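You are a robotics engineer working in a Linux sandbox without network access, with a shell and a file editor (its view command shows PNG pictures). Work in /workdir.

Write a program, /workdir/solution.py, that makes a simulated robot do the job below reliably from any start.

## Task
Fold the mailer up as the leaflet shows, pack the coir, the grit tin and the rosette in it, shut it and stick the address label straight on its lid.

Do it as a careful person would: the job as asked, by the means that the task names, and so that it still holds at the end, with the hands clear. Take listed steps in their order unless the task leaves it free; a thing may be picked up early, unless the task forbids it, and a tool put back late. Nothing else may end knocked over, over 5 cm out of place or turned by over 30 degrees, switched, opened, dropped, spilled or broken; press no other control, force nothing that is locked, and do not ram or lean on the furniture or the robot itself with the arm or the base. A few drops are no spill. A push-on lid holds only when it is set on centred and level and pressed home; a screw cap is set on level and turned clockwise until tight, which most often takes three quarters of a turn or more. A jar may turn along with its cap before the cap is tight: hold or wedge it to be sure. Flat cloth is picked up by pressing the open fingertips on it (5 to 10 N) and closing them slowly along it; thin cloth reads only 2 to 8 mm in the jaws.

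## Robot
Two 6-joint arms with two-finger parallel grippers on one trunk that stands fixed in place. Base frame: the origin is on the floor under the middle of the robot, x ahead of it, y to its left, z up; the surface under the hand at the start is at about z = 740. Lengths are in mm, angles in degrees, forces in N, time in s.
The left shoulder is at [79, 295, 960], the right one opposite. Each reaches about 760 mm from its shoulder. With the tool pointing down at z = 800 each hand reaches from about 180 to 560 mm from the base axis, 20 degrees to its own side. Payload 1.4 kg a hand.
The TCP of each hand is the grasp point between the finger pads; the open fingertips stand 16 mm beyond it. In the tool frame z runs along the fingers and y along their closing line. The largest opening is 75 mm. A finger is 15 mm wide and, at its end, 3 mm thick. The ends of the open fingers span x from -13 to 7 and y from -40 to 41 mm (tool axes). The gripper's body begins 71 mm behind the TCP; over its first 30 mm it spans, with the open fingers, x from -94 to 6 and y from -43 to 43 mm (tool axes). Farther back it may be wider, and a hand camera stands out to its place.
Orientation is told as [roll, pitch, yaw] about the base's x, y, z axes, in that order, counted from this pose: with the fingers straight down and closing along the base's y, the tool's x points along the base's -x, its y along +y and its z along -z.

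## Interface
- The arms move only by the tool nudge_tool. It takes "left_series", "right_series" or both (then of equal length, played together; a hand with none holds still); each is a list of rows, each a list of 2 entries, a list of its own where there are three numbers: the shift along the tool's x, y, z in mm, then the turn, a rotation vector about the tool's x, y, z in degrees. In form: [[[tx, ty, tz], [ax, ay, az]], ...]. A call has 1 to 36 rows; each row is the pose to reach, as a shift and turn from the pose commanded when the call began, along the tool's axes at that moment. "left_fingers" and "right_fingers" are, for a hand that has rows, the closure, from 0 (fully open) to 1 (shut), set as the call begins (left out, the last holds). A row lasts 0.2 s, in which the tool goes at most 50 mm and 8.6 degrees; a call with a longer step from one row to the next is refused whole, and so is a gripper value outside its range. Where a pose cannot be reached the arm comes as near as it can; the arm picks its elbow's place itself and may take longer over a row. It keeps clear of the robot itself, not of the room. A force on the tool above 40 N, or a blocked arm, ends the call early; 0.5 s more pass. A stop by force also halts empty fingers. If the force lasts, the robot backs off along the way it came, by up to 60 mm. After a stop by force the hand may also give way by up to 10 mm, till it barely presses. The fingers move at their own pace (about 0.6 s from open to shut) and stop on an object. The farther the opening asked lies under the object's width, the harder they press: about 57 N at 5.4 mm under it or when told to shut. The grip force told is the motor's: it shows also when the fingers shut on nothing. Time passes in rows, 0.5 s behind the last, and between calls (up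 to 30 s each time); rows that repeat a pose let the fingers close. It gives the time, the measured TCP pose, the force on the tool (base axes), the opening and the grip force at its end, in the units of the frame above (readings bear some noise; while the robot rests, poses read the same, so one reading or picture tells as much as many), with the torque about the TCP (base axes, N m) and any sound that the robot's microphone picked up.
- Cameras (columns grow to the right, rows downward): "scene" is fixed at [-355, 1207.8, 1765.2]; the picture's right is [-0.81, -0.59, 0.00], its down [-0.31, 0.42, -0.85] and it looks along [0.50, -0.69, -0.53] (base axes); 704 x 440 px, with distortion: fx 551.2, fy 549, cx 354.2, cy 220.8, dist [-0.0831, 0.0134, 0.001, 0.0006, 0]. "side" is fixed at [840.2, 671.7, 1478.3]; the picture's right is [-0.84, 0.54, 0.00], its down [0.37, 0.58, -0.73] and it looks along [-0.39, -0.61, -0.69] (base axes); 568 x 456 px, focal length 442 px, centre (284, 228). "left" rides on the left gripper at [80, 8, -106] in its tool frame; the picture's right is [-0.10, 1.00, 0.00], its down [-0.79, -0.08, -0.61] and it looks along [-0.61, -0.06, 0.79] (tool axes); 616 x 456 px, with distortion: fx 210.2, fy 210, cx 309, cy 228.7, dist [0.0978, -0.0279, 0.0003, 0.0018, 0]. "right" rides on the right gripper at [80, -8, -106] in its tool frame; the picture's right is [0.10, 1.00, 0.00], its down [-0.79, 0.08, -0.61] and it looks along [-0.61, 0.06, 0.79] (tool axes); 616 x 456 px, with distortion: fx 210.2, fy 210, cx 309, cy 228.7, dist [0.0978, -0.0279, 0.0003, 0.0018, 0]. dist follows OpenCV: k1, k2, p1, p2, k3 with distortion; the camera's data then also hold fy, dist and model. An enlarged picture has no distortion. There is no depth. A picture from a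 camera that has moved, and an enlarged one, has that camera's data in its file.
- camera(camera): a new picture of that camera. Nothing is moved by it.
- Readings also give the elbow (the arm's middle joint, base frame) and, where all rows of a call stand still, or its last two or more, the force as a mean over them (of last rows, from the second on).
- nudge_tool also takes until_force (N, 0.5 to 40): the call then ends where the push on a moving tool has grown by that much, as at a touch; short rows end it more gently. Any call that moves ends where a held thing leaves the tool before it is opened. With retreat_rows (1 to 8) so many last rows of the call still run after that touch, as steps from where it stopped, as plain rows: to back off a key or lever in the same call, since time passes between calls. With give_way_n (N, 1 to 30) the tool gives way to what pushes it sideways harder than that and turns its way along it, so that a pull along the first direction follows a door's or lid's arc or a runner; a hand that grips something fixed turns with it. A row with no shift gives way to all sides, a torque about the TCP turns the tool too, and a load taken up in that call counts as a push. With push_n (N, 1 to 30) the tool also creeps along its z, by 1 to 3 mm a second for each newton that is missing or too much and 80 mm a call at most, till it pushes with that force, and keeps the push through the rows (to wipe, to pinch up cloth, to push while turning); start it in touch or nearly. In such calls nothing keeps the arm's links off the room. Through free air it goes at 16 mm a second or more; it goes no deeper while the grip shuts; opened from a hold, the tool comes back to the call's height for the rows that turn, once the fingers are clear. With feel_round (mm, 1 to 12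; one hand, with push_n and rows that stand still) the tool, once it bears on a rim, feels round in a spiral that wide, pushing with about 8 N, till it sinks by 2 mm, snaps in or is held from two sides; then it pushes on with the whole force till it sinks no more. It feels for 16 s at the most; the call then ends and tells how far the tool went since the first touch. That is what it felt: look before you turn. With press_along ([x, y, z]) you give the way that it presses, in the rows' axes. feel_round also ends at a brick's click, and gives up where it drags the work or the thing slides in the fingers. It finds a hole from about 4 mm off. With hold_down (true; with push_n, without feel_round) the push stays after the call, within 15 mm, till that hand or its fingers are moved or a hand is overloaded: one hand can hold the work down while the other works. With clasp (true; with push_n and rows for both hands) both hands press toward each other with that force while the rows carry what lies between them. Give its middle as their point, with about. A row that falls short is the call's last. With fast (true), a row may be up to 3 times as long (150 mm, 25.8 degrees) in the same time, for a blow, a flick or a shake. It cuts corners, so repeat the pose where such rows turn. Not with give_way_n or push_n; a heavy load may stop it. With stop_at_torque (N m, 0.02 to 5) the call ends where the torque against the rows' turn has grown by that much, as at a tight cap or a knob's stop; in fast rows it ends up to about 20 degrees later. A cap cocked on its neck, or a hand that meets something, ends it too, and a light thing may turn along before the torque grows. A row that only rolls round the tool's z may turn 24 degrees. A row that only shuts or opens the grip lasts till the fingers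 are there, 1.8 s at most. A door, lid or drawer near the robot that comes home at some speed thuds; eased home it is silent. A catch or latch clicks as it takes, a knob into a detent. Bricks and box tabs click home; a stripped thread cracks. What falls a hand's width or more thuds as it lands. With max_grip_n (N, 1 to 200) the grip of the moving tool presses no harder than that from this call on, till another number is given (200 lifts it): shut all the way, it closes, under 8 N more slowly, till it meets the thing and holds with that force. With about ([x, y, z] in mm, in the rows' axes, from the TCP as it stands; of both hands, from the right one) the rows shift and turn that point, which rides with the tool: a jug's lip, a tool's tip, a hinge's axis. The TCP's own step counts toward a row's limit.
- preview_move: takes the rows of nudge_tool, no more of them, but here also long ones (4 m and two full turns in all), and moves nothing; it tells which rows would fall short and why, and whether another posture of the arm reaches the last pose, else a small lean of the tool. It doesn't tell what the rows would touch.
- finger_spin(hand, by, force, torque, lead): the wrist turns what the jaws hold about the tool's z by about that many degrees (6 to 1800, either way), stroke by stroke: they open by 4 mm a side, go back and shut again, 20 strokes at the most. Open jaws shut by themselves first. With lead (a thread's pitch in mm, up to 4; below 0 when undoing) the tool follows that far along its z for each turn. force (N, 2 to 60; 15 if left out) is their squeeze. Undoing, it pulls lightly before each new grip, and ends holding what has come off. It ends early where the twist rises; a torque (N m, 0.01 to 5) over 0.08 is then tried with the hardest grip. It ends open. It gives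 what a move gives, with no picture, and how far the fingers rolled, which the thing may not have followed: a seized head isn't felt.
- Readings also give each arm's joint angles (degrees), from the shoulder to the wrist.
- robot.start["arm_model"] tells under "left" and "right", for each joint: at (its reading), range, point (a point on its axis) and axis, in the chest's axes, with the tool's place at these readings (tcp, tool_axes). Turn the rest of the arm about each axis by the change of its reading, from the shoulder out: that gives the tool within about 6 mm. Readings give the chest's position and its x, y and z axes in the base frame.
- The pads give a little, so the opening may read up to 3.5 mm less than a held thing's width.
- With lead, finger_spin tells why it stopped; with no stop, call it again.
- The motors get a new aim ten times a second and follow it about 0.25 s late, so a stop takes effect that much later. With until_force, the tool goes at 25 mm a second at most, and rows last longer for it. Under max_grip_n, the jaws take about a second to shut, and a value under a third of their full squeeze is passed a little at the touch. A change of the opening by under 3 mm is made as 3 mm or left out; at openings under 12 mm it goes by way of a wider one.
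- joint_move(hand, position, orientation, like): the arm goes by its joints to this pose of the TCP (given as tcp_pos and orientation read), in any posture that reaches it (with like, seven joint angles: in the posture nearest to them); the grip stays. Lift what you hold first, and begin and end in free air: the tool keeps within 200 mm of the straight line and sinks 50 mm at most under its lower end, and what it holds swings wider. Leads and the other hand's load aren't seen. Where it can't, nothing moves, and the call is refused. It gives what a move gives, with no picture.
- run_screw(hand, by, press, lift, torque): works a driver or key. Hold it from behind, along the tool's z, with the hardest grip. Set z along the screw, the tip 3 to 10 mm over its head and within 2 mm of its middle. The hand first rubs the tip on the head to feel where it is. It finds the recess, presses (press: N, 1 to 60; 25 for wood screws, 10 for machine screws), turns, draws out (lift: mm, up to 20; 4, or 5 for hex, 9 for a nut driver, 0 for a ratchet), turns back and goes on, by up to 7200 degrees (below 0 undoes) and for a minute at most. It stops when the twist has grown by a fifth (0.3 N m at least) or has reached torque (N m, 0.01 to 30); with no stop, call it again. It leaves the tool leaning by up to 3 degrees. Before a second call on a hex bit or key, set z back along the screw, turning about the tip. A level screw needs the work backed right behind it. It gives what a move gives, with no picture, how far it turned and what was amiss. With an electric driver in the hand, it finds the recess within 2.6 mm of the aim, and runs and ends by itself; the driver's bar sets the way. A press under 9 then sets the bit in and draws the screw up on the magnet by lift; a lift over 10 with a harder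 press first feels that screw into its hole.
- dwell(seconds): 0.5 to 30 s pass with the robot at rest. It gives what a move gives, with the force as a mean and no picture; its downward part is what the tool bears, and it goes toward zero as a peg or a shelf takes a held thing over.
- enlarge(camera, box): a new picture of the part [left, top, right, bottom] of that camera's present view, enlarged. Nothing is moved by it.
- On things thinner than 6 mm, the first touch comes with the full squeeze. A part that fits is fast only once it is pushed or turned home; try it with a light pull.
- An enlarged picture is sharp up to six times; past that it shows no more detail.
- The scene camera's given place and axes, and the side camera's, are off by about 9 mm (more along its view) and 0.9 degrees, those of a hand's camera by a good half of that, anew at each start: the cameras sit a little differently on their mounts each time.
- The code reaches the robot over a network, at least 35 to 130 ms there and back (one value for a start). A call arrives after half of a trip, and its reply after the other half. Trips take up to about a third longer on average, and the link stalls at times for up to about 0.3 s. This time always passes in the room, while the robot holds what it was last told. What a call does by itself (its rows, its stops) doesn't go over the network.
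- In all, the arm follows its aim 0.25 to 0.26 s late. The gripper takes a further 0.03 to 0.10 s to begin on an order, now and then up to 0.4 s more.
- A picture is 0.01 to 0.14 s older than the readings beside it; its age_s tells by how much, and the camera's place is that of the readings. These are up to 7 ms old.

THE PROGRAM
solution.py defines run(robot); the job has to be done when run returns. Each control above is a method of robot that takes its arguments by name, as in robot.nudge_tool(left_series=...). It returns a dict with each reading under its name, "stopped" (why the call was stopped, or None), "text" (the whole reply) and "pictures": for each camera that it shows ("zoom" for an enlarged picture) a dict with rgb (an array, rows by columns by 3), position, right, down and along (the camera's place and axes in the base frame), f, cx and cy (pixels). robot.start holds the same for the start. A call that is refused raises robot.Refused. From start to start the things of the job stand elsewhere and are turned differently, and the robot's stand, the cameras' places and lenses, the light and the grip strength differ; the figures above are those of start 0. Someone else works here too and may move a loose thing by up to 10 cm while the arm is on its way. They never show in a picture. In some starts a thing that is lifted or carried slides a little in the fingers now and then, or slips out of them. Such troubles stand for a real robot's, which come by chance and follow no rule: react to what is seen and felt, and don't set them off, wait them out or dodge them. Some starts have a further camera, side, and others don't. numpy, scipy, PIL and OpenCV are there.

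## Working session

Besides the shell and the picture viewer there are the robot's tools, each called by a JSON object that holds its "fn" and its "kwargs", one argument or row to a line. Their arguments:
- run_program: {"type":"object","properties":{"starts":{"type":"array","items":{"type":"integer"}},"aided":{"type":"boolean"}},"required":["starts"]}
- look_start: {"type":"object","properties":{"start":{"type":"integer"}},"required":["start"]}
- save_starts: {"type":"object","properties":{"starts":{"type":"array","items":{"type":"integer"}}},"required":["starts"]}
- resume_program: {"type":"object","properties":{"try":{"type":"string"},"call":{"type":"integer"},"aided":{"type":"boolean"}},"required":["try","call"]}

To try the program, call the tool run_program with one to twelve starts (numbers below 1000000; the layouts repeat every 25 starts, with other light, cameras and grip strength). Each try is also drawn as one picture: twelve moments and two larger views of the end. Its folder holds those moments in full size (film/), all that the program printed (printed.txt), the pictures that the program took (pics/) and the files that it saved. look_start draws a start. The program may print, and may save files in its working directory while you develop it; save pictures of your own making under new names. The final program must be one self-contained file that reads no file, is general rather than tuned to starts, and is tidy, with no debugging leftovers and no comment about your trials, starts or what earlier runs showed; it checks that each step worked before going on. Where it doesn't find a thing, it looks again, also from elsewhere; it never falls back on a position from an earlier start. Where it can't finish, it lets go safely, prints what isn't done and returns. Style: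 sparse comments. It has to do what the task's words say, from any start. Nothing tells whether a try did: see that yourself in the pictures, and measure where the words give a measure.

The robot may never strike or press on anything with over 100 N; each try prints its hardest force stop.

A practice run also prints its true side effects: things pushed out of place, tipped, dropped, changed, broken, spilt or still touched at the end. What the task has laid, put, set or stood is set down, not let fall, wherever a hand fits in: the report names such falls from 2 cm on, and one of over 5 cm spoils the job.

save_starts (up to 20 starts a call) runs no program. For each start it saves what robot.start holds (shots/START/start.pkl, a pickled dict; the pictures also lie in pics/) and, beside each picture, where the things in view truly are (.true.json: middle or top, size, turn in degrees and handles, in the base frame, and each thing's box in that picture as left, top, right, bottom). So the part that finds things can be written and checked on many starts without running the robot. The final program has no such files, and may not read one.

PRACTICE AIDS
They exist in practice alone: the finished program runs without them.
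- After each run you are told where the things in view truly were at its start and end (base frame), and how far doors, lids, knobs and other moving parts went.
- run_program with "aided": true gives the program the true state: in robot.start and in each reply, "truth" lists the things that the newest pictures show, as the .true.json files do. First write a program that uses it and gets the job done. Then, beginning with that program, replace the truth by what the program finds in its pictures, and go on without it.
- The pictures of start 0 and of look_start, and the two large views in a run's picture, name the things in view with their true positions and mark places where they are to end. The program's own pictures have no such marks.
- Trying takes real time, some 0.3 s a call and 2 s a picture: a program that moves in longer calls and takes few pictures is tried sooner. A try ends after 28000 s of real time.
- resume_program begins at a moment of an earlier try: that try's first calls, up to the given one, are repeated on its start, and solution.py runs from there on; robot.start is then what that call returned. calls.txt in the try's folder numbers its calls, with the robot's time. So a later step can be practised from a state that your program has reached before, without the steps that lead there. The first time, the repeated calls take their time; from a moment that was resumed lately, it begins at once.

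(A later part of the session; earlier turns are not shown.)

```bash
cd /workdir && cat eye.py && cat dev.py && cat kin.py
```

```text
from bot import *
VIEWS=[((-20,120,130),(-10,10),-90),((30,130,110),(-5,20),0),((-40,130,110),(-35,10),-45),((20,120,120),(-25,15),-160),((70,130,130),(-4,5),-60),((-50,130,120),(-5,38),-90)]
def parked(h): return vec(300,SG[h]*300,930),DOWN
def park(B,*hands,jaws=None):
    B.go({h:lifted(B.cmd[h],max(0,890-B.cmd[h][0][2])) for h in hands},step=35)
    B.travel({h:parked(h) for h in hands},jaws)
def seen(found): return found[2]>40 and found[1]>.27*found[2]
def fit_blank(cam,blank):
    "The blank as a badly known camera sees it."
    spread=about(blank,cam.o,8,3); best=fit(cam,blank,spread)
    for u,v in [(1,0),(-1,0),(0,1),(0,-1),(1,1),(-1,-1),(1,-1),(-1,1)]:
        if best[1]>max(30,.36*best[2]): break
        best=max(best,fit(cam,moved(blank,spread[:,3:]@(cam.R@(u,v,0))*1.2),spread),key=lambda f:f[1])
    return best
def find_blank(B):
    cams=[B.shot(h).view(B.err) for h in SG]+[Cam(B.call('camera',camera='scene')['pictures']['scene'])]
    found=[(fit(cam,guess,about(guess,cam.o,8,2)),guess) for cam in cams for guess in blank_guesses(cam)]
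    best,guess=max(found,key=lambda f:f[0][1])
    print('blank',guess.o,best[1:])  #D
    return guess if seen(best) else None
def survey(B):
    "Finds the flat blank and learns from pictures of it how far the arms' readings are off."
    park(B,L,R,jaws={L:75,R:75}); tips=[t for h in SG for t in tip_sight(B.shot(h),B.width(h))]
    for attempt in range(4):
        blank=find_blank(B)
        if blank is None:
            B.travel({h:(vec(260+40*attempt,SG[h]*(150+30*attempt),980),DOWN) for h in SG}); continue
        W=Frame(np.clip(blank.o[0],350,400),np.clip(blank.o[1],-30,50),0); sights=[]
        for i in range(len(VIEWS)):
            views={L:VIEWS[i],R:VIEWS[i-2]}
            B.travel({h:W(h,tip,lean(*up),cam) for h,(tip,up,cam) in views.items()},{L:0,R:0})
            for h in SG:
                shot=B.shot(h); tips+=tip_sight(shot,0); found=fit_blank(shot.view(B.err),blank)
                print(h,i,'%.0f/%d'%found[1:],end=' ')  #D
                if seen(found): sights.append(sight(shot,found[0]))
            if sights: blank=B.recalibrate(sights,tips,blank)
        good={h:sum(s.h==h and e<4 for (s,_,_),e in zip(sights,B.misfit)) for h in SG}
        print(good,B.misfit)  #D
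        if min(good.values())>3 and sum(good.values())>=len(sights)-1: return blank
        B.err={h:np.zeros(18) for h in SG}; B.sync(L,R); park(B,L,R)
    raise Failed('the blank was not found')
def lookout(M,h): return M(h,(-55,215,170),lean(-8,20))
def search(cam,box,tilt,loose):
    "Tries places all around the one where the mailer was."
    guesses=[moved(box,np.r_[x,y,0,0,0,turn,np.zeros(len(NAMES)-1)]) for x in range(-110,111,22) for y in range(-110,111,22) for turn in (-20,-10,0,10,20) if x*x+y*y<125**2]
    rough=[fit(cam,guess,about(guess,guess.o,10,4)[:,[0,1,5]],(7,3.5)) for guess in guesses]
    return max((follow(cam,f[0],5,tilt,**loose) for f in sorted(rough,key=lambda f:.2*f[2]-f[1])[:4]),key=lambda f:f[1])
def look(B,h,shift=8,tilt=0,free=True,**loose):
    "Brings the model of the mailer up to date from a hand's picture; a free hand may look from elsewhere."
    for attempt in range(3):
        cam=B.shot(h).view(B.err); box,share,_=follow(cam,B.box,shift,tilt,**loose)
        B.judge(h,cam,shift,tilt,loose,box,share)  #D
        if share<.27: box,share,_=search(cam,B.box,tilt,loose)
        if share>=.27:
            B.box=box
            return B.place
        if not free: break
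        B.go({h:lifted(B.cmd[h],max(0,900-B.cmd[h][0][2]))}); B.travel({h:lifted(lookout(B.place.moved(-25*attempt),h),25*attempt)})
    raise Failed('the mailer is not to be seen as it should be')
def approach(B,h,pose,jaws=None,**spread):
    "Goes to a pose by the mailer and looks from there, till the mailer is seen to stay put."
    for _ in range(4):
        goal=pose(B.place); B.travel({h:goal},None if jaws is None else {h:jaws}); M=look(B,h,**spread)
        if norm(pose(M)[0]-B.cmd[h][0])<25: return M
    raise Failed('the mailer does not stay put')
def review(B,h,jaws=None,**spread): return approach(B,h,lambda M:lookout(M,h),jaws,**spread)
ROOM=Frame(0,0,0)
FOOT={'coir':9,'grit tin':9,'rosette':9,'label':75}
def spy(cam,name,foot,near=None,within=135):
    "The thing's place in this picture, or None."
    found=[(misfit,v) for misfit,v in find(cam,name,TABLE+foot) if misfit<(4.5 if name=='rosette' else 2.4)]
    if near is not None: found=[(misfit+norm(v[:2]-near.o[:2])/80,v) for misfit,v in found if norm(v[:2]-near.o[:2])<within]
    return Frame(*min(found,key=lambda f:f[0])[1]) if found else None
def scout(B,h,*names):
    "Looks over a hand's side of the table, from one place after another, till the things are found."
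    missing=list(names)
    for x,y,pitch in ((390,390,20),(440,300,10),(370,490,25),(330,380,0),(430,160,15),(460,420,30),(320,220,0)):
        B.travel({h:ROOM(h,(x,y,195),lean(-pitch,0))},{h:0}); cam=B.shot(h).view(B.err)
        for name in list(missing):
            place=spy(cam,name,FOOT[name],B.seen.get(name),300)
            B.judge_thing(name,place,cam)  #D
            if place: B.seen[name]=place; missing.remove(name)
        if not missing: return
    raise Failed('not found: '+', '.join(missing))
def close_in(B,h,name,pose,jaws):
    "Goes to a pose by a thing and looks from there, till the thing is seen to stay put."
    for _ in range(5):
        was=B.seen[name]; B.travel({h:pose(was)},{h:jaws}); cam=B.shot(h).view(B.err); place=spy(cam,name,FOOT[name],was)
        B.judge_thing(name,place,cam)  #D
        if place is None: B.go({h:lifted(B.cmd[h],max(0,900-B.cmd[h][0][2]))}); scout(B,h,name); continue
        B.seen[name]=place
        if norm(place.o-was.o)<25: return place
    raise Failed('the '+name+' does not stay put')
def obstacles(B):
    "Points on the upper rims of the feeder, the board and the goods."
    def rim(F,a,b,z): return [F.o+F.R@(u*a/2,v*b/2,z) for u in np.linspace(-1,1,9) for v in np.linspace(-1,1,9) if max(abs(u),abs(v))==1]
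    row=B.seen['rosette'].o-B.seen['coir'].o; board=Frame(*B.seen['grit tin'].o[:2],np.degrees(np.arctan2(row[1],row[0])))
    return np.array(rim(B.seen['label'].moved(38),120,118,77)+rim(board,260,100,9)+[p for name in FOOT if name!='label' for p in rim(Frame(*B.seen[name].o[:2],board.yaw),48,60,42)])
import sys, pickle, glob, os, traceback
from bot import *
from PIL import Image
np.set_printoptions(precision=1,suppress=True,linewidth=200)
FULL={'front':'front wall','back':'back wall','lid':'lid','tuck':'tuck flap'}
for k in SG: FULL.update({k+' '+a:k+' '+b for a,b in [('front ear',)*2,('back ear',)*2,('wing','lid wing'),('outer','outer wall'),('top','wall top'),('inner','inner wall')]})
def extra(r): return [l for l in r['text'].split('\n') if l and not l.startswith(('left_','right_','chest','time_s','left joints','right joints'))]
def short(n): return n if ' ' not in n else n[0].upper()+(''.join(w[0] for w in n.split()[1:]) if 'ear' in n else n.split()[1][:3])
def true_things(th,X=lambda p:p):
    def rim(c,yaw,a,b,z): return [X(vec(*c[:2],0)+rv(UP*yaw)@(u*a/2,v*b/2,740+z)) for u in np.linspace(-1,1,9) for v in np.linspace(-1,1,9) if max(abs(u),abs(v))==1]
    t=th['address label']; P=rim(t['centre']+rv(UP*(t['yaw']+90))[:,0]*37.7,t['yaw'],120,118,77)
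    t=th['grit tin']; P+=rim(t['centre'],t['yaw'],100,260,9)+rim(t['centre'],t['yaw'],60,215,42)
    return np.array(P)
class Dev(Bot):
    n=0; gauge=None; seen={}; done='second_side'
    def __init__(s,robot):
        s.th={}; s.note(robot.start); super().__init__(robot)
    def note(s,r):
        for t in r.get('truth',[]): s.th[t['name']]=t
        if r.get('truth'):
            s.fresh={t['name'] for t in r['truth']}
            if 'mailer' not in s.fresh and 'mailer' in s.th:
                Q,t=Mailer((0,0,0),np.eye(3),s.angles()).panels(); A,Bq=[],[]
                for n in ('front','back','left outer','right outer','lid'):
                    if 'mailer '+FULL[n] in s.fresh:
                        P=np.array(PARTS[n][3]); i=NAMES.index(n); A.append(complex(*(Q[i]@(*(P.min(0)+P.max(0))/2,0)+t[i])[:2])); Bq.append(complex(*s.th['mailer '+FULL[n]]['centre'][:2]))
                if len(A)>1 and np.std(A)>25:
                    A,Bq=np.array(A),np.array(Bq); k=((Bq-Bq.mean())*np.conj(A-A.mean())).sum(); k/=abs(k); c=Bq.mean()-k*A.mean()
                    s.th['mailer']=dict(s.th['mailer'],centre=[c.real,c.imag,741],yaw=np.degrees(np.angle(k))-90,tilt=0)
    def call(s,name,**kw):
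        s.n+=1; r=super().call(name,**kw); s.note(r)
        if name=='preview_move': return r
        f=sys._getframe(1)
        while f.f_back and f.f_code.co_filename.endswith(('bot.py','dev.py')): via=f.f_code.co_name; f=f.f_back
        notes=[e[:6]+'..'+e[e.find('(row'):][:90] if 'out of reach' in e else e[:110] for e in extra(r) if 'stops so far' not in e and (name not in ('camera','enlarge') or 'heard' in e)]
        hands=[h for h in SG if h+'_series' in kw]
        if hands or notes:
            T=s.truth() if s.gauge else Frame(380,0,0); out='%d %s:%d %s'%(s.n,f.f_code.co_name,f.f_lineno,via[:4])
            for h in hands: out+=' %s %d %d %d F %d %d %d w%.3g'%(h[0].upper(),*T.local(h,s.tip(h)).round(),*(T.axes(h).T@s.force(h)).round(),round(s.width(h),1))
            if s.gauge:
                if not hasattr(s,'told'): s.told={}
                now=s.angles()|{'x':T.o[0],'y':T.o[1],'yaw':T.yaw,'tilt':s.th['mailer']['tilt']}
                for n,a in now.items():
                    if abs(a-s.told.get(n,0))>=2: s.told[n]=a; out+=' %s=%.0f'%(short(n),a)
            print(out,*['!! '+e for e in notes])
        return r
    def judge(s,h,cam,shift,tilt,loose,box,share):
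        true=s.model() if s.gauge else box; f=sys._getframe(2)
        while f.f_code.co_filename.endswith('eye.py'): f=f.f_back
        os.makedirs('looks',exist_ok=True); pickle.dump((h,cam.rgb,cam.o,cam.R,cam.f,cam.c,cam.dist,s.box,shift,tilt,loose,true,[n for n,f in FULL.items() if 'mailer '+f in s.fresh]),open('looks/%03d.pkl'%s.n,'wb'))
        print('%d %s:%d LOOK %s q%.2f err %d %d r%.1f t%.0f'%(s.n,f.f_code.co_name,f.f_lineno,h[0].upper(),share,*(true.R.T@(box.o-true.o))[:2].round(),logR(true.R.T@box.R)[2],norm(logR(true.R.T@box.R)[:2])),' '.join('%s=%.0f/%.0f%s'%(short(n),box.A[n],true.A[n],'' if 'mailer '+FULL[n] in s.fresh else '?') for n in NAMES[1:] if loose.get(n.replace(' ','_'),0)>3 or abs(box.A[n]-true.A[n])>6 and 'mailer '+FULL[n] in s.fresh))
    def judge_thing(s,name,place,cam):
        t=s.th.get('address label' if name=='label' else name); os.makedirs('looks',exist_ok=True); pickle.dump((name,cam.rgb,cam.o,cam.R,cam.f,cam.c,cam.dist,t and s.X(t['centre'])),open('looks/%03d%s.pkl'%(s.n,name[0]),'wb'))
        if place is None or t is None: return print(s.n,'SPY',name,place and place.o[:2])
        print(s.n,'SPY',name,'err',(place.o-s.X(t['centre']))[:2].round(1),'r%.1f'%((place.yaw-t['yaw']-90*(name=='label')-logR(s.gauge[0])[2]+90)%180-90) if name in ('coir','label') else '',t['centre'],t['tilt'])
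    def true_things(s):
        import t1
        here=os.getcwd(); os.chdir('/workdir'); th=t1.things(int(here.split('start')[-1])%25); os.chdir(here)
        return true_things(th,s.X)
    def set_gauge(s,box):
        if 'mailer' not in s.th: return
        m=s.th['mailer']; Q=box.R@rv((0,0,-m['yaw']-90)); s.gauge=Q,box.o-Q@(*m['centre'][:2],740); print('gauge',box.o[:2]-m['centre'][:2],logR(Q)[2].round(1))
    def X(s,p): return s.gauge[0]@p+s.gauge[1] if s.gauge else vec(*p)
    def truth(s):
        m=s.th['mailer']; return Frame(*s.X(m['centre'])[:2],m['yaw']+90+logR(s.gauge[0])[2])
    def angles(s): return {n:s.th['mailer '+f]['now'] for n,f in FULL.items() if 'mailer '+f in s.th}
    def st(s,M,tag,h,*names,at=TIP,side=None):
        if 'mailer' not in s.th: return print(tag,h[0],M.local(h,s.tip(h,at)).round(),'F',s.force(h).round(),'w%.0f'%s.width(h))
        T=s.truth(); d=M.R.T@(T.o-M.o); full=lambda n:'mailer '+FULL.get(n,FULL.get((side or h)+' '+n))
        A=' '.join('%s=%s'%(''.join(w[0] for w in n.split()) if ' ' in n else n[:3],'%.0f'%s.th[full(n)]['now'] if full(n) in s.fresh else '?') for n in names)
        print(tag,h[0],M.local(h,s.tip(h,at)).round().astype(int),'F',(M.axes(h).T@s.force(h)).round().astype(int),'w%.0f'%s.width(h),A,'M %.0f %.0f r%.0f t%.0f'%(*d[:2],T.yaw-M.yaw,s.th['mailer']['tilt']))
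    def all(s): print('  ALL',' | '.join(f"{n} {a:.0f}" for n,a in s.angles().items() if abs(a)>2),'| M',s.truth().o[:2],'%.0f'%s.truth().yaw)
    def pic(s,cam,name=None):
        p=s.call('camera',camera=cam)['pictures'][cam]
        if name: Image.fromarray(p['rgb']).save(name+'.png')
        return p
    def zoom(s,cam,X,w,name):
        if not hasattr(s,'cams'): s.cams={}
        if cam not in s.cams: s.cams[cam]=Cam(s.pic(cam))
        c=s.cams[cam].px(X); H,W=s.cams[cam].rgb.shape[:2]; h=w*H/W; x=np.clip(c[0],w,W-w); y=np.clip(c[1],h,H-h)
        Image.fromarray(s.call('enlarge',camera=cam,box=[int(x-w),int(y-h),int(x+w),int(y+h)])['pictures']['zoom']['rgb']).save(name+'.png')
    def model(s):
        T=s.truth(); m=s.th['mailer']; box=Mailer(T.o,T.R,s.angles())
        if m['tilt'] or any(s.th.get(k,{'centre':[0,0,0]})['centre'][2]>746 for k in ('mailer','mailer front wall') if k in s.fresh and s.th[k].get('now',0)<3):
            def off(v):
                b=Mailer(T.o+v[:3],T.R@rv(v[3:]),box.A); Q,t=b.panels(); out=[]
                for n,f in [('base',0),*FULL.items()]:
                    k='mailer '+f if f else 'mailer'
                    if k in s.fresh and n.split()[-1] in ('base','front','back','outer','inner','top'):
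                        P=np.array(PARTS[n][3]); i=NAMES.index(n); out+=list(Q[i]@(*(P.min(0)+P.max(0))/2,0)+t[i]-s.X(s.th[k]['centre']))
                return np.r_[out,v*.05]
            v=least_squares(off,np.zeros(6)).x; box=Mailer(T.o+v[:3],T.R@rv(v[3:]),box.A)
        return box
    def keep(s,h,tag):
        shot=s.shot(h); pickle.dump((shot.h,shot.cam.rgb,*shot.place(s.err[h]),s.model(),[n for n,f in FULL.items() if 'mailer '+f in s.fresh]),open('/workdir/keep/%s_%s.pkl'%(os.getcwd().split('/')[-1][:3]+'%d'%s.last['time_s'],tag),'wb'))
    def __getstate__(s): return {k:v for k,v in s.__dict__.items() if k!='robot'}
def key(r): return '/workdir/ck/%.1f_%.1f_%.1f.pkl'%(r['time_s'],*r['left_tcp_pos'][:2])
def mark(B,stage):
    B.stage=stage; os.makedirs('/workdir/ck',exist_ok=True); pickle.dump(B,open(key(B.last),'wb')); print('== %s /%d t=%.0f'%(stage,B.n,B.last['time_s']))
def begin(robot):
    sys.stdout=open('log.txt','w',buffering=1)
    if robot.start['time_s']==0: B=Dev(robot); B.stage=None; return B
    now=vec(robot.start['time_s'],*robot.start['left_tcp_pos'][:2]); far=lambda f: round(norm((vec(*map(float,f.split('/')[-1][:-4].split('_')))-now)*(.5,1,1)),2)
    fs=[f for f in glob.glob('/workdir/ck/*.pkl') if far(f)<3]
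    if not fs:
        f=max([f for f in glob.glob('/workdir/ck/*.pkl') if float(f.split('/')[-1].split('_')[0])<now[0]],key=os.path.getmtime); print('older',f)
        B=pickle.load(open(f,'rb')); B.robot=robot; B.last=robot.start; B.note(robot.start); B.sync(L,R); return B
    B=pickle.load(open(min(fs,key=far),'rb')); B.robot=robot; return B
def play(robot,stages,until=None):
    B=begin(robot); stages=[(f.__name__,f) for f in stages]; names=[n for n,f in stages]
    B.stage={'fold_wings':'fold_flaps'}.get(B.stage,B.stage)
    if B.stage=='end': B.stage=B.done and names[names.index(B.done)+1]
    for n,f in stages[names.index(B.stage) if B.stage else 0:]:
        mark(B,n)
        if n==until: return
        try: f(B); B.done=n
        except Failed as e: print('FAILED',e); B.all(); B.pic(L,'zL'); B.pic(R,'zR'); return
    mark(B,'end')
import numpy as np, cv2
from scipy.spatial.transform import Rotation
from scipy.optimize import least_squares
from scipy.ndimage import gaussian_filter1d
L,R='left','right'
SG={L:1,R:-1}
OTHER={L:R,R:L}
TABLE=740.
def vec(*v): return np.array(v,float)
def norm(v,axis=None): return np.linalg.norm(v,axis=axis)
def unit(v): return np.asarray(v,float)/norm(v)
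def sd(a): return np.sin(np.radians(a))
def cd(a): return np.cos(np.radians(a))
def rv(v): return cv2.Rodrigues(np.radians(vec(*v)))[0]
def logR(Q): return np.degrees(Rotation.from_matrix(Q).as_rotvec())
UP=vec(0,0,1)
DOWN=np.diag([-1.,1,-1])
TIP=vec(1,0,16)
EDGE=vec(7,0,16)
LIMITS=vec((-148,173),(-88,118),(2,175),(-88,88),(2,178),(-118,118))
STIFFNESS=vec(280,400,400,25,15,10)
def fk(h,q):
    "Points and axes of the six joints, then the TCP, and the tool's axes."
    y=300*SG[h]
    P=vec((60,y,919),(80,y,960),(80,y,1224),(325,y,1284),(325,y,1210),(325,y,1174.7),(281,y,1043.7))
    A=vec((0,0,-SG[h]),(0,1,0),(0,1,0),(0,1,0),(SG[h],0,0),(0,0,SG[h])); T=DOWN
    for i,angle in enumerate(q-vec(0,0,90,90,90,0)):
        Q=rv(A[i]*angle); P[i+1:]=P[i]+(P[i+1:]-P[i])@Q.T; A[i+1:]=A[i+1:]@Q.T; T=Q@T
    return P,A,T
def ik(h,p,T):
    "Joint angles for a pose, and the margin that is left to the limits."
    W=p+T@(-44,0,-166.3)-(60,300*SG[h],960); az=np.degrees(np.arctan2(W[1],W[0])); Q=rv((0,0,-az)); W=Q@W; T=Q@T
    pitch=np.degrees(np.arctan2(-T[0,2],-T[2,2])); side=np.degrees(np.arcsin(np.clip(T[1,2],-1,1)))
    x,z=W[0]-20+74*sd(pitch),W[2]+74*cd(pitch); upper,fore,far=264,np.hypot(245,60),np.hypot(x,z)
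    bend=np.degrees(np.arccos(np.clip((far**2-upper**2-fore**2)/(2*upper*fore),-1,1)))
    q2=np.degrees(np.arctan2(x,z)-np.arctan2(fore*sd(bend),upper+fore*cd(bend))); q3=bend+13.76
    Q=(rv((0,pitch,0))@rv((side,0,0))).T@T@DOWN
    q=vec(-SG[h]*az,q2,q3,180+pitch-q2-q3,90+SG[h]*side,SG[h]*np.degrees(np.arctan2(Q[1,0],Q[0,0])))
    return q,min((q-LIMITS[:,0]).min(),(LIMITS[:,1]-q).min(),(upper+fore-far)/2)
def axes(z,x):
    z=unit(z); x=unit(x-z*(x@z))
    return np.stack([x,np.cross(z,x),z],1)
# An arm's errors: joint offsets, shift and turn of its foot, shift and turn of its camera.
SPREAD=np.repeat([1.,2.5,4,.6,7,.5],3)
def true_pose(h,q,err):
    P,A,T=fk(h,q); sag=np.zeros(6)
    sag[3:5]=.0045*np.cross(A[3:5],P[6]+T@(-35,0,-95)-P[3:5])@-UP
    P,A,T=fk(h,q+err[:6]+sag); Q=rv(err[9:12])
    return P[1]+err[6:9]+Q@(P[6]-P[1]),Q@T
def read_pose(h,pose,err):
    "What the readings show when the tool truly is at this pose."
    p,T=pose
    for _ in range(2):
        q=ik(h,p,T)[0]; P,A,T0=fk(h,q); p1,T1=true_pose(h,q,err); p,T=pose[0]+P[6]-p1,T0@T1.T@pose[1]
    return p,T
```

```bash
cd /workdir && cat see.py
```

```text
from kin import *
class Cam:
    def __init__(s,p):
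        s.rgb=p['rgb']; s.o=vec(*p['position'])
        s.R=Rotation.from_matrix(np.stack([p['right'],p['down'],p['along']],1)).as_matrix()
        s.f=vec(p['f'],p.get('fy',p['f'])); s.c=vec(p['cx'],p['cy']); s.dist=vec(*p.get('dist',[0]*5))
        I=np.log(s.rgb.astype(np.float32)+12); s.tone=I.mean(2); s.warm=I[...,0]-I[...,2]
        grey=(cv2.blur(s.warm,(3,3))<.2)&(s.tone<4.8)
        s.arm=cv2.dilate(cv2.morphologyEx(grey.astype(np.uint8),cv2.MORPH_OPEN,np.ones((7,7))),np.ones((9,9)))
        s.img=np.dstack([s.tone,1.6*cv2.GaussianBlur(s.warm,(0,0),.7),s.arm.astype(np.float32)])
    def px(s,X):
        d=(X-s.o)@s.R; z=np.maximum(d[...,2],1); x,y=np.clip(d[...,0]/z,-1.9,1.9),np.clip(d[...,1]/z,-1.9,1.9)
        k1,k2,p1,p2,k3=s.dist; r=np.minimum(x*x+y*y,3.2); g=1+k1*r+k2*r*r+k3*r**3
        return np.stack([x*g+2*p1*x*y+p2*(r+2*x*x),y*g+p1*(r+2*y*y)+2*p2*x*y],-1)*s.f+s.c
    def ray(s,uv):
        K=np.array([[s.f[0],0,s.c[0]],[0,s.f[1],s.c[1]],[0,0,1]])
        n=cv2.undistortPointsIter(np.array(uv,float).reshape(-1,1,2),K,s.dist,None,None,(3,40,1e-8))[:,0]
        return (np.c_[n,np.ones(len(n))]@s.R.T).reshape(*np.shape(uv)[:-1],3)
    def on(s,uv,z): r=s.ray(uv); return s.o+r*(z-s.o[2])/r[...,2:]
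    def at(s,uv,img=None):
        m=uv.reshape(len(uv),-1,2).astype(np.float32); img=s.img if img is None else img
        v=cv2.remap(img,m[...,0],m[...,1],cv2.INTER_LINEAR,borderValue=(0,0,1) if img is s.img else 0)
        return v.reshape(*uv.shape[:-1],*img.shape[2:])
def mirrored(P): return P+[(a,-b) for a,b in P[::-1]]
# name: parent, a point of the hinge, its axis, the flat outline
PARTS={'base':(None,(0,0),(0,1,0),mirrored([(-64,103),(64,103)])),
 'front':('base',(-64,0),(0,1,0),mirrored([(-133.5,100),(-64,100)])),
 'back':('base',(64,0),(0,-1,0),mirrored([(64,100),(133,100)])),
 'lid':('back',(133,0),(0,-1,0),mirrored([(133,93),(258,93)])),
 'tuck':('lid',(258,0),(0,-1,0),mirrored([(258,87),(298,87),(309,84),(317,76),(320,65)]))}
for g,k in ((1,'left'),(-1,'right')):
    for n,(parent,b,P) in {
        'front ear':('front',100,[(-67,100),(-67,157),(-71,161),(-116,161),(-128.5,136),(-131,100)]),
        'back ear':('back',100,[(67,100),(67,157),(71,161),(116,161),(128.5,136),(131,100)]),
        'wing':('lid',93,[(135,93),(136,100),(144,117),(161,137),(188,154),(230,154),(251,93)]),
        'outer':('base',103,[(-66,103),(-66,173),(66,173),(66,103)]),
        'top':(k+' outer',172,[(-63,172),(-63,179),(63,179),(63,172)]),
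        'inner':(k+' top',179,[(-62,179),(-58.5,246),(58.5,246),(62,179)])}.items():
        PARTS[k+' '+n]=(parent,(0,g*b),(g,0,0),[(a,g*v) for a,v in P])
NAMES=list(PARTS)
def chain(n): return [n]+chain(PARTS[n][0]) if n else []
MOVES=np.array([[m in chain(n) for m in NAMES] for n in NAMES])
CUT,CREASE,SLOT=0,1,2
def edgelets():
    E=[]
    def add(i,u,v,kind,out):
        n=max(1,round(np.linalg.norm(v-u)/13))
        E.extend(np.r_[i,kind,u+(v-u)*(j+.5)/n,0,(v-u)/n,0,out,0] for j in range(n))
    def along(n,u,v): return all(abs(np.cross(np.r_[w-PARTS[n][1],0],PARTS[n][2])[2])<1.5 for w in (u,v))
    for i,n in enumerate(NAMES):
        P=np.array(PARTS[n][3],float)
        for u,v in zip(P,np.roll(P,-1,0)):
            out=unit([u[1]-v[1],v[0]-u[0]]); out*=np.sign(out@(u-P.mean(0)))
            if i and along(n,u,v): add(i,u,v,CREASE,out)
            elif np.linalg.norm(u-v)>7.5 and not any(PARTS[m][0]==n and along(m,u,v) for m in NAMES): add(i,u,v,CUT,out)
    for a in (-34,34):
        for b in (-96.7,96.7):
            add(0,vec(a-12,b),vec(a+12,b),SLOT,vec(0,1))
            for e in (-1,1): add(0,vec(a+13.2*e,b-1.2),vec(a+13.2*e,b+1.2),CUT,vec(-e,0))
    E=np.array(E)
    return E[:,0].astype(int),E[:,1].astype(int),E[:,2:5],E[:,5:8],E[:,8:]
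PANEL,KIND,MID,SPAN,OUT=edgelets()
def sides(P):
    P=np.array(P,float); N=(np.roll(P,-1,0)-P)[:,::-1]*(1,-1); N/=np.linalg.norm(N,axis=1)[:,None]
    N*=np.sign(((P-P.mean(0))*N).sum(1))[:,None]
    return N,(N*P).sum(1)
SIDES=[sides(PARTS[n][3]) for n in NAMES]
class Mailer:
    def __init__(s,o,R,A={}): s.o=vec(*o); s.R=np.array(R); s.A={n:A.get(n,0.) for n in NAMES}
    def copy(s): return Mailer(s.o,s.R,s.A)
    def panels(s):
        P={}
        for n,(parent,p,axis,_) in PARTS.items():
            Rp,tp=P[parent] if parent else (s.R,s.o+1.5*s.R[:,2]); Q=rv(vec(*axis)*s.A[n]); p=vec(*p,0)
            P[n]=Rp@Q,tp+Rp@(p-Q@p)
        return np.array([v[0] for v in P.values()]),np.array([v[1] for v in P.values()])
    def edges(s,eye):
        "middles and spans of the edge pieces, on the faces that are turned to the eye"
        Q,t=s.panels(); Qe=Q[PANEL]; turn=lambda V:np.einsum('nij,nj->ni',Qe,V)
        X=turn(MID)+t[PANEL]; N=Qe[:,:,2]
        return X+1.5*N*np.sign(((eye-X)*N).sum(1))[:,None],turn(SPAN)
    def hidden(s,eye,X,slack=5):
        out=np.zeros(len(X),bool); far=np.linalg.norm(X-eye,axis=1)
        for Q,t,(N,c) in zip(*s.panels(),SIDES):
            e=(eye-t)@Q; x=(X-t)@Q; k=e[2]/(e[2]-x[:,2]+1e-9); hit=e[:2]+(x[:,:2]-e[:2])*k[:,None]
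            out|=(k>0)&((1-k)*far>slack)&(abs(x[:,2])>1.6)&((hit@N.T-c).max(1)<1.5)
        return out
def smooth(P,sigma,order=0):
    return gaussian_filter1d(P,sigma,1,order=order,mode='nearest')
def profiles(cam,box,reach):
    "for each visible edge piece, how much the picture looks like it at each distance across it"
    X,T=box.edges(cam.o); U=cam.px(X[:,None]+T[:,None]*np.linspace(-.4,.4,7)[:,None]); u=U[:,3]; t=U[:,6]-U[:,0]
    size=np.linalg.norm(t,axis=1); n=t[:,::-1]*(1,-1)/(size[:,None]+1e-9); H,W=cam.tone.shape
    ok=~box.hidden(cam.o,X)&(abs(u-(W/2,H/2))<(W/2-4,H/2-4)).all(1)&((X-cam.o)@cam.R[:,2]>30)&(size>.5)
    i=np.flatnonzero(ok); d=np.arange(-reach,reach+.1,.5)
    if not len(i): return i,u[i],n[i],d,np.zeros((0,len(d))),0
    P=cam.at(U[i,None]+n[i,None,None]*d[:,None,None]).mean(2)
    step=2*np.linalg.norm(smooth(P[...,:2],1.6,1),axis=2)
    scale=np.linalg.norm(cam.px(X[i]+box.panels()[0][PANEL[i]].transpose(0,2,1)[:,0]*OUT[i,:1]+box.panels()[0][PANEL[i]].transpose(0,2,1)[:,1]*OUT[i,1:2])-u[i],axis=1)
    widths=np.array([2.5,4,6,9]); pick=abs(np.log(widths/(4.5*scale[:,None]+1e-3))).argmin(1)
    valley=np.stack([w*w*smooth(P[...,0],w,2) for w in widths])[pick,np.arange(len(i))]
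    flat=(KIND[i]==SLOT)|(KIND[i]==CREASE)&(abs(np.array(list(box.A.values())))[PANEL[i]]<15)
    g=np.where(flat[:,None],np.maximum(valley,0)/np.where(KIND[i]==SLOT,.12,.02)[:,None],step/.05)
    peak=(g>=np.roll(g,1,1))&(g>np.roll(g,-1,1))&(smooth(P[...,2],2)<.02)
    apart=u[i,None]-u[i]; across=abs((apart*n[i]).sum(2)); along=abs((apart*t[i]).sum(2))/size[i]
    piled=((across<2.5)&(along<.3*(size[i]+size[i,None]))&(abs(n[i]@n[i].T)>.9)).sum(1)
    return i,u[i],n[i],d,peak*g*g/(1+g*g)*(np.minimum(1,.3+size[i]/8)/piled)[:,None],((cam.at(u[i,None])[:,0,2]<.1)/piled).sum()
def twists(box,X,i):
    "motion of points of the panels for a unit of each of the mailer's parameters"
    Q,t=box.panels(); J=np.zeros((len(X),3,5+len(NAMES))); J[:,:,:3]=np.eye(3)
    for k in range(3): J[:,:,3+k]=np.cross(np.eye(3)[k],X-box.o)*np.pi/180
    for k,n in enumerate(NAMES[1:],1):
        J[:,:,5+k]=np.cross(Q[k]@PARTS[n][2],X-t[k]-Q[k]@(*PARTS[n][1],0))*np.pi/180*MOVES[PANEL[i],k][:,None]
    return J
def grad(cam,X,n): return np.stack([((cam.px(X+e*.1)-cam.px(X))*n).sum(1)*10 for e in np.eye(3)],1)
def fit(cam,box,B,sigmas=(6,4,2.5,1.5,1,.8),z=None):
    """Moves the mailer onto the picture's edges. The columns of B are the changes of
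    (x, y, z, turn about x, y, z, hinge angles) that one standard deviation allows."""
    z=np.zeros(B.shape[1]) if z is None else z; now=moved(box,B@z)
    for sigma in sigmas:
        i,u,n,d,g,count=profiles(cam,now,int(2.5*sigma+8))
        if len(i)<8: return box,0.,0
        X=now.edges(cam.o)[0][i]; J=np.einsum('ni,nij->nj',grad(cam,X,n),twists(now,X,i))@B; z0=z
        for _ in range(6):
            w=g*np.exp(-.5*((d-(J@(z-z0))[:,None])/sigma)**2); total=w.sum(1)
            aim=(w@d)/(total+1e-9)+J@z0; k=total/(total+.3)/max(sigma,1.5)**2
            z=np.linalg.solve(J.T*k@J+np.eye(len(z)),J.T*k@aim)
        now=moved(box,B@z)
    good=(g*np.exp(-.5*((d-(J@(z-z0))[:,None])/sigma)**2)).max(1)
    now.info=J.T*k@J; now.good=(i,good); now.z=z; now.res=aim-J@z; now.u=u
    return now,good.sum()-z@z/4,count
def moved(box,v): return Mailer(box.o+v[:3],rv(v[3:6])@box.R,{n:box.A[n]+a for n,a in zip(NAMES,np.r_[0,v[6:]])})
def about(box,point,shift,turn):
    "parameter changes for shifts and for turns about a point"
    B=np.zeros((5+len(NAMES),6)); B[:3,:3]=np.eye(3)*shift; B[3:6,3:]=np.eye(3)*turn
    B[:3,3:]=np.cross(np.eye(3),box.o-point).T*np.radians(turn)
    return B
def likeness(cam,box):
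    i,u,n,d,g,count=profiles(cam,box,6)
    return (g*np.exp(-d*d/4)).max(1,initial=0).sum()-.15*count
def follow(cam,box,shift=8,tilt=0,**loose):
    """The mailer as a picture shows it, from a guess that may be off by the given spreads.
    Also gives the share of edges found and the spread that is left to each angle."""
    hinges=[loose.get(n.replace(' ','_'),1.5) for n in NAMES[1:]]; rigid=about(box,box.o,1,1)*(shift,shift,2*tilt,tilt,tilt,shift/2.5)
    B=np.c_[about(box,cam.o,1,.3),rigid,np.eye(5+len(NAMES))[:,6:]*hinges]; e=np.eye(B.shape[1])
    def worth(z): return likeness(cam,moved(box,B@z))-z@z/4
    def refine(z,sigmas):
        now=fit(cam,box,B,sigmas,z)[0]
        return getattr(now,'z',z)
    starts=[0*e[0]]+[g*e[k] for k in (6,7,9,10,11) for g in (-1.3,1.3) if norm(B[:,k])>2]
    z=max((refine(z,(6,3.5,2,1.2)) for z in starts),key=worth)
    for _ in range(2):
        for k,spread in enumerate(hinges,12):
            if spread>4:
                best=max((z+e[k]*(v-z[k]) for v in np.arange(-2.6,2.7,max(3/spread,.09))),key=worth)
                if abs(best[k]-z[k])*spread>2: z=max(z,refine(best,(2,1.2)),key=worth)
        z=max(z,refine(z,(4,2.5,1.5,1)),key=worth)
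    now,score,count=fit(cam,box,B,(1,.8),z)
    if not count: return box,0,None
    doubt=np.sqrt(np.diag(B[:,6:]@np.linalg.inv(now.info+e)[6:,6:]@B[:,6:].T))
    found=moved(box,B[:,6:]@now.z[6:]); found.good=now.good  #D
    return found,score/(count+20),doubt
def draw(cam,box,scale=1):
    im=cv2.resize(cam.rgb,None,fx=scale,fy=scale,interpolation=cv2.INTER_CUBIC); X,T=box.edges(cam.o); ok=~box.hidden(cam.o,X)&((X-cam.o)@cam.R[:,2]>30)
    good=dict(zip(*box.good)) if hasattr(box,'good') else {}
    for j in np.flatnonzero(ok):
        a,b=(cam.px(X[j]+np.outer([-.25,.25],T[j]))+.5)*scale-.5
        cv2.line(im,tuple((a*16).astype(int)),tuple((b*16).astype(int)),(0,255,0) if good.get(j,0)>.3 else (255,0,255),1,cv2.LINE_AA,4)
    return im
def fingertips(cam,guess):
    "where the dark fingers end in a hand's picture, near the guessed pixels"
    out=[]; k=4
    for u in np.round(guess).astype(int):
        crop=cam.rgb[u[1]-30:u[1]+45,u[0]-40:u[0]+40].astype(np.float32)
        red=cv2.resize(cv2.GaussianBlur(crop[...,0],(0,0),.6),None,fx=k,fy=k,interpolation=cv2.INTER_CUBIC)
        level=(np.percentile(red[-60:],8)+np.median(red[:160]))/2
        for _ in range(2):
            dark=cv2.morphologyEx((red<level).astype(np.uint8),cv2.MORPH_OPEN,np.ones((7,7)))
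            n,label=cv2.connectedComponents(dark); low=label[-1][label[-1]>0]
            if not len(low): return None
            ys,xs=np.nonzero(label==np.bincount(low).argmax()); y=ys.min(); x=xs[ys<y+3*k].mean()
            if y<4*k or not 8*k<x<72*k: return None
            level=(np.percentile(red[y+5*k:y+20*k,int(x)-3*k:int(x)+3*k],15)+np.median(red[y-4*k:y+4*k,int(x)-8*k:int(x)+8*k]))/2
        out.append(u+(-40,-30)+(vec(x,y-.5)+.5)/k-.5)
    return np.array(out)
def overhead(cam,z,x,y,step,img=None):
    "The picture laid on the level plane at z; rows run along x and columns along y."
    X,Y=np.meshgrid(np.arange(*x,step),np.arange(*y,step),indexing='ij'); P=np.dstack([X,Y,X*0+z])
    return cam.at(np.where(((P-cam.o)@cam.R[:,2]>20)[...,None],cam.px(P),-9),img)
def blank_guesses(cam,count=3):
    "Places at which the outline of the flat blank parts greyer card from warmer wood."
    V=cv2.resize(overhead(cam,TABLE+3,(0,900),(-500,600),2.),None,fx=.5,fy=.5,interpolation=cv2.INTER_AREA)
    G=np.dstack(np.gradient(cv2.GaussianBlur(V[...,1],(0,0),1.2))); G*=(cv2.dilate(V[...,2],np.ones((3,3)))<.1)[...,None]/(norm(G,2)[...,None]+.03)
    G=cv2.GaussianBlur(G.astype(np.float32),(0,0),1); found=[]; cut=(KIND==CUT)&(PANEL>0)
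    for yaw in range(-48,49,3):
        Q=rv((0,0,yaw))[:2,:2]; K=np.zeros((171,171,2),np.float32); i=np.round(MID[cut,:2]@Q.T/4).astype(int)+85
        np.add.at(K,(i[:,0],i[:,1]),OUT[cut,:2]@Q.T)
        S=sum(cv2.filter2D(G[...,c],-1,K[...,c],borderType=cv2.BORDER_CONSTANT) for c in (0,1))[50:145,70:190]
        r,c=np.unravel_index(S.argmax(),S.shape); found.append((S.max(),201+4*r,-219+4*c,yaw))
    best=[]
    for f in sorted(found)[::-1]:
        if all(norm(vec(*f[1:])-b[1:])>12 for b in best): best.append(f)
    return [Mailer((x,y,TABLE),rv((0,0,yaw))) for _,x,y,yaw in best[:count]]
def ring(r,z): return [(r*cd(a),r*sd(a),z) for a in range(0,360,15)]
def slab(a,b,*heights): return [(u*a/2,v*b/2,z) for u in (-1,1) for v in (-1,1) for z in heights]
SHAPES={'coir':vec(*slab(64,44,1,22)),'grit tin':vec(*ring(25,22)),'rosette':vec(*ring(25,21),*ring(13,31),*ring(14,8)),'label':vec(*slab(92,100,0))}
FAN=vec(*ring(1,0))[:,:2]
def blobs(cam,name):
    "Outlines of the patches that have a thing's colour, judged against the wood's."
    I=np.log(cv2.GaussianBlur(cam.rgb,(0,0),.7)+12.); r,g,b=(I-np.median(I[cam.warm>=min(.5,cam.warm.max())],0)).transpose(2,0,1); green=g-.6*r-.4*b
    masks=[green>.14] if name=='coir' else [green<-.11] if name=='rosette' else [(b-r>.34)&(b>v)&(green<.2) for v in (-.1,.2,.5)]
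    for mask in masks:
        mask=cv2.morphologyEx(mask.astype(np.uint8),cv2.MORPH_OPEN,np.ones((2,2)),anchor=(0,0))
        mask=cv2.morphologyEx(np.roll(mask,(1,1),(0,1)),cv2.MORPH_CLOSE,np.ones((3,3)))
        yield from (c[:,0] for c in cv2.findContours(mask,cv2.RETR_EXTERNAL,cv2.CHAIN_APPROX_NONE)[0] if len(c)>20)
def find(cam,name,z):
    "Places (x, y, yaw) at which a thing that stands at height z fits the picture, each with its misfit in mm."
    shape=SHAPES[name]; found=[]
    def outline(v): return cam.px(shape@rv((0,0,v[2])).T+(*v[:2],z))
    for blob in blobs(cam,name):
        X=cam.on(blob.mean(0),z+shape[:,2].mean()); scale=norm(X-cam.o)/cam.f[0]; reach=(blob@FAN.T).max(0)
        if not (120<X[0]<780 and abs(X[1])<760 and (X-cam.o)@cam.R[:,2]>0): continue
        if not .5<cv2.contourArea(cv2.convexHull(blob))/cv2.contourArea(cv2.convexHull(outline((*X[:2],0)).astype(np.float32)))<1.7: continue
        def misfit(v): return np.r_[((outline(v)@FAN.T).max(0)+v[3]-reach)*scale,v[3]*2]
        turns={'coir':(0,45,90,135),'label':(-25,25)}.get(name,(0,))
        best=min((least_squares(misfit,(*X[:2],yaw,0),loss='soft_l1',x_scale=(1,1,1,.5),max_nfev=25) for yaw in turns),key=lambda f:f.cost)
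        found.append((np.sqrt(np.mean(best.fun**2)),best.x[:3]))
    return sorted(found,key=lambda f:f[0])
```

```bash
cd /workdir && sed -n 120,182p job_old.py; cat dry.py; cat hits.py; cat t9.py; cat lg; cat cat.py
```

```text
    B.travel({h:P(5,95)},{h:50}); B.go({h:P(5)},rest=1); B.jaws(h,0); s('shut')
    for w in [(25,30,6),(50,30,10),(70,30,12),(84,30,12),(45,30,0)]:
        B.go({h:P(*w)},step=12,turn=5,rest=1); s(w[0])
    B.jaws(h,30); B.go({h:P(45,95)},rest=1); s('off')
def shut(B,M,h,lid,tuck):
    s=lid_watch(B,M,h); o=OTHER[h]
    def P(lid,tuck,w,tilt,r=42,off=2):
        a=lid+tuck; p=on_lid(lid,125)+r*vec(-sd(a),0,cd(a))+off*vec(cd(a),0,sd(a))
        return M(h,p+(0,10,0),lean(-tilt,8),0,pad=vec(-cd(tilt),0,-sd(tilt))*w/2)
    start=P(lid,tuck,75,25,42,18)
    B.travel({h:lifted(start,45)},{h:75}); B.go({h:start},rest=1); s('behind')
    for v in [(lid+2,55,75,24),(6,75,75,22),(14,95,75,20),(26,105,75,18),(36,110,75,15)]:
        B.go({h:P(*v)},step=8,rest=1); s(v[:2])
    for v in [(37,115,60,13),(38,122,48,12),(38,130,38,13)]:
        B.insist({h:P(*v)},{h:v[2]},step=8,rest=2); s(v[:2])
    for lid in (48,58,66,72):
        B.insist({h:P(lid,130,38,lid-25)},step=8,rest=1); s(lid)
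    B.zoom('scene',M.o+(0,0,80),100,'s1')
    Q=lambda lid,off: M(o,on_lid(lid,55,-off)+(0,45,0),lean(-3,25),0)
    B.travel({o:Q(72,70)},{o:0}); B.go({o:Q(72,0)},step=10,rest=1); s('held',o)
    p,T=B.cmd[h]; B.insist({h:(p-T[:,2]*50,T)},step=8,rest=1); s('out')
    for lid in (80,86,92):
        B.go({o:Q(lid,-3)},step=5,rest=1); s(lid,o)
    B.hold(o,15); s('pressed',o); B.zoom('scene',M.o+(0,0,80),100,'s2'); B.unhold(o,70*UP); s('free',o)
    B.call('dwell',seconds=10); s('later',o); B.zoom('scene',M.o+(0,0,80),100,'s3')
def label_pose(F,grip,tilt,z,back=0,a=0):
    "The right hand on the label's free end, which is bent up by tilt; z is the height of the bend."
    slew,side=grip; end=vec(-cd(tilt),0,sd(tilt)); up=end*cd(slew)+(0,sd(slew),0)
    return F(R,vec(a-15.3,0,z)+end*15+up*back,up,np.cross((sd(tilt),0,cd(tilt)),up)*side)
def margin(h,*poses): return min(ik(h,*pose)[1] for pose in poses)
def label_watch(B,F):  #D
    def s(tag,h=R):  #D
        t=B.th['address label']; f=B.th['label feeder']; n=F.R.T@B.pose(R)[1][:,1]; T=B.truth()  #D
        print(tag,F.local(R,B.tip(h)).round(),'th %.1f'%np.degrees(np.arctan(n[0]/n[2])),'F',B.force(h).round(),'w%.1f'%B.width(h),'label',F.local(R,B.X(t['centre'])).round(),t['yaw'],t['tilt'],t['foot_top_z'],'address label' in B.fresh,f['centre'][:2],'M',F.local(R,T.o)[:2],B.th['mailer']['yaw'])  #D
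    return s  #D
def peel(B,F):
    s=label_watch(B,F); way=[(25,73,24),(12,75),(9,85,12,0)]
    def room(grip): return min(10,margin(R,*[label_pose(F,grip,*v) for v in way]))-abs(grip[0])/6
    grips=sorted([(slew,side) for slew in range(-55,56,5) for side in (1,-1)],key=room)[::-1]
    grip=next((g for g in grips[:14] if all(B.reaches(R,label_pose(F,g,*v)) for v in way)),grips[0]); P=lambda *v: label_pose(F,grip,*v); print(grip,room(grip))
    B.travel({R:P(35,110,30)},{R:30}); B.travel({R:P(*way[0])}); B.settle(R); s('near')
    B.go({R:[P(22,74),P(*way[1])]},step=10,rest=1); B.settle(R); s('in')
    B.jaws(R,14); B.jaws(R,0,rows=4); s('shut')
    mark(B,'pinched')
    for v in [(11,77,5),(10,80,10),(9,85,14),(9,95,16),(12,110,16)]:
        B.go({R:P(*v)},step=10,rest=2); s(v)
        if B.force(R)[2]<-13: raise Failed('stuck')
    B.travel({R:P(35,150,0,-8)}); s('up')
    return grip
def stick(B,M,grip):
    s=label_watch(B,M); low=max(2,.9*(abs(grip[0])-25))
    P=lambda z,back=0: label_pose(M,grip,36,70+z,back,61.3-np.sqrt(61.3**2-min(z,36)**2))
    B.travel({R:P(65)}); B.settle(R); s('over')
    for z in np.linspace(36,low,4):
        B.go({R:P(z)},step=4,rest=2); s(z)
    B.zoom('scene',M.o+UP*70,50,'a20')
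    Q=lambda a,b,z: M(L,(a,b,z),lean(5,20),0)
    B.travel({L:Q(32,10,110)},{L:0}); B.go({L:Q(32,5,78)},rest=1); B.hold(L,12); s('held',L); B.zoom('scene',M.o+UP*70,50,'a50')
    B.jaws(R,12); s('open')
    for back in (5,10,15,22,40):
        B.go({R:P(low,back)},step=5,rest=1); s(back)
    B.zoom('scene',M.o+UP*70,50,'a60')
    B.unhold(L); s('free',L); B.zoom('scene',M.o+UP*70,50,'a70')
"dry run of stages: IK margins by line for given places"
import sys, job, eye, bot, dev, t1, collections, model
from job import *
class Fake(Bot):
    def __init__(s,box,first,th=None):
        s.err={h:np.zeros(18) for h in SG}; s.cmd={h:parked(h) for h in SG}; s.pressed={}; s.stop=None; s.box=box; s.first=first; s.rows=[]; s.both=[]; s.w={L:0,R:0}
        s.last={L+'_moment':[-9,0,0],R+'_moment':[9,0,0]}; th=th or t1.things(13)
        s.seen={k:Frame(*th[n]['centre'][:2],th[n]['yaw']+90*(k=='label')) for k,n in zip(FOOT,('coir','grit tin','rosette','address label'))}
    def pose(s,h): return s.cmd[h]
    def force(s,h): return vec(0,0,30)
    def width(s,h): return 70 if sys._getframe(1).f_code.co_name=='pry' else 50
    def feel(s,h,force=8): s.cmd[h]=lifted(s.cmd[h],-8)
    def reaches(s,h,pose): return True
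    def judge_thing(s,*a): pass
    def send(s,rows,jaws=None,**k):
        f=sys._getframe(1)
        while not f.f_code.co_filename.endswith('job.py'): f=f.f_back
        s.w.update(jaws or {})
        for i in range(len(next(iter(rows.values())))): s.both.append(('%s:%d'%(f.f_code.co_name,f.f_lineno),*[rows[h][i] if h in rows else s.cmd[h] for h in SG]))
        for h,w in rows.items(): s.cmd[h]=w[-1]; s.rows+=[('%s:%d%s'%(f.f_code.co_name,f.f_lineno,h[0].upper()),h,p,s.w[h],s.box.copy()) for p in w]
        return True
def nolook(B,h,*a,**k):
    if B.box.A['back']>95 and B.box.A['front']>80: B.box.A['back']=90
    return B.place
job.look=eye.look=nolook
job.need=lambda *a:None
job.scout=lambda *a:None
def close_in(B,h,name,pose,jaws): B.travel({h:pose(B.seen[name])},{h:jaws}); return B.seen[name]
job.close_in=close_in
def unpacked(B,real=job.unpacked):
    B.shot=lambda h:type('S',(),{'view':lambda s,e:None})(); job.spy=lambda *a,**k:B.place; return real(B)
job.unpacked=unpacked
def costed(M): M.cost=0; return M
def dry(first,place,stages=None,things=None):
    if things is None: job.spot=lambda B,x,*a,**k:costed(Frame(x,*place))
    B=Fake(Mailer((380,place[0],740),rv(UP*place[1])),first); B.things=things
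    for f in stages or STAGES[1:]: f(B)
    return B
def worst(B,lim=4):
    W={}
    for tag,h,p,w,box in B.rows:
        q,m=ik(h,*p); j=np.minimum(q-LIMITS[:,0],LIMITS[:,1]-q)
        if m<W.get(tag,(lim,))[0]: W[tag]=m,'J%d'%(j.argmin()+1) if j.min()<=m+1e-6 else 'far'
    return ' '.join('%s %.0f%s'%(t,*v) for t,v in W.items())
def arms(B,lim=25):
    W={}
    for tag,pl,pr in B.both[::2]: W[tag]=min(W.get(tag,999),model.arms(pl,pr))
    return ' '.join('%s[%d]'%kv for kv in W.items() if kv[1]<lim)
if __name__=='__main__':
    B=dry(L,(40,0)); print(worst(B)); print(arms(B,40))
"python3 hits.py func,func [lid=-22 ...]: clearances of the hand from the card in a dry run"
from dry import *
import model
from scipy.spatial import ConvexHull
_G={}
def grid(n):
    if n not in _G:
        P=np.array(PARTS[n][3],np.float32); lo,hi=P.min(0),P.max(0)
        G=[(a,b) for a in np.arange(lo[0],hi[0],5) for b in np.arange(lo[1],hi[1],5) if cv2.pointPolygonTest(P,(float(a),float(b)),False)>0]
        for u,v in zip(P,np.roll(P,1,0)): G+=list(np.linspace(u,v,int(norm(u-v)/3)+2))
        _G[n]=np.c_[np.array(G),np.zeros(len(G))]
    return _G[n]
_H={}
def gaps(h,pose,w,box,names):
    w=round(w/5)*5
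    if w not in _H: _H[w]={k:ConvexHull(P).equations for k,P in model.pieces(w).items()}
    Q,t=box.panels(); p,T=pose; out={}; S=model.balls(h,pose)[:17]
    for n in names:
        i=NAMES.index(n); W=grid(n)@Q[i].T+t[i]; X=(W-p)@T
        for k,E in _H[w].items(): out[n,k[:3]]=min(out.get((n,k[:3]),99),(X@E[:,:3].T+E[:,3]).max(1).min()-1.5)
        out[n,'ARM']=(np.linalg.norm(W[:,None]-S[:,:3],axis=-1)-S[:,3]+6).min()
    return out
def hits(rows,funcs,over={},lim=7,skip=(),every=2):
    res={}
    for tag,h,pose,w,box in rows[::every]:
        if tag.split(':')[0] not in funcs: continue
        box=box.copy(); box.A.update(over)
        for k,v in gaps(h,pose,w,box,[n for n in NAMES if not any(s in n for s in skip)]).items():
            if v<res.setdefault(tag,{}).get(k,(lim,))[0]: res[tag][k]=v,B0(box,h,pose)
    for tag,d in res.items():
        if d: print(tag,'; '.join('%s/%s %.0f @%s'%(dev.short(n),k,v,at) for (n,k),(v,at) in d.items()))
def B0(box,h,pose): return '%.0f,%.0f,%.0f'%tuple((box.R*(1,SG[h],1)).T@(pose[0]+pose[1]@TIP-box.o))
if __name__=='__main__':
    B=dry(L,(40,0)); kv=dict(a.split('=') for a in sys.argv[2:]); skip=kv.pop('skip','none').split(',')
    hits(B.rows,sys.argv[1].split(','),{k.replace('_',' '):float(v) for k,v in kv.items()},skip=skip)
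from dry import *
import t1,dev,time,sys
spots=[]; real=job.spot
f=lambda M:'%.0f,%.0f,%.0f'%(*M.o[:2],M.yaw)
for n in (map(int,sys.argv[1:]) if sys.argv[1:] else range(25)):
    th=t1.things(n); m=th['mailer']; t=time.time()
    B=Fake(Mailer((*m['centre'][:2],740),rv(UP*(m['yaw']+90))),L,th); B.things=dev.true_things(th); out=[]
    for st in STAGES[1:]: st(B); out.append(f(B.place))
    print(n,B.first[0],' '.join(o for i,o in enumerate(out) if i==0 or o!=out[i-1]),'|',worst(B,1),'|',arms(B,12))
#!/bin/bash
d=$(ls -d /workdir/runs/* | tail -1); [ -n "$1" ] && d=$(ls -d /workdir/runs/$1_*)
cat $d/log.txt | cut -c1-260; grep -A12 Traceback $d/printed.txt | tail -8; tail -1 $d/calls.txt
import sys,glob
from PIL import Image
d=sorted(glob.glob('/workdir/runs/*'))[-1] if not sys.argv[1].isdigit() else glob.glob('/workdir/runs/%s_*'%sys.argv[1])[0]
names=[a for a in sys.argv[1:] if not a.isdigit()]
fs=[f for n in names for f in sorted(glob.glob(d+'/'+n+'.png'))]
ims=[Image.open(f) for f in fs]; n=len(ims); c=1 if n==1 else 2 if n<=4 else 3 if n<=9 else 4
w=min(704,1600//c); h=int(w*max(i.size[1]/i.size[0] for i in ims))
W=Image.new('RGB',(w*c,h*((n+c-1)//c)))
for j,i in enumerate(ims): W.paste(i.resize((w,int(w*i.size[1]/i.size[0])),Image.LANCZOS),((j%c)*w,(j//c)*h))
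W.save('/workdir/v/a.png'); print(d,[f.split('/')[-1] for f in fs])
```

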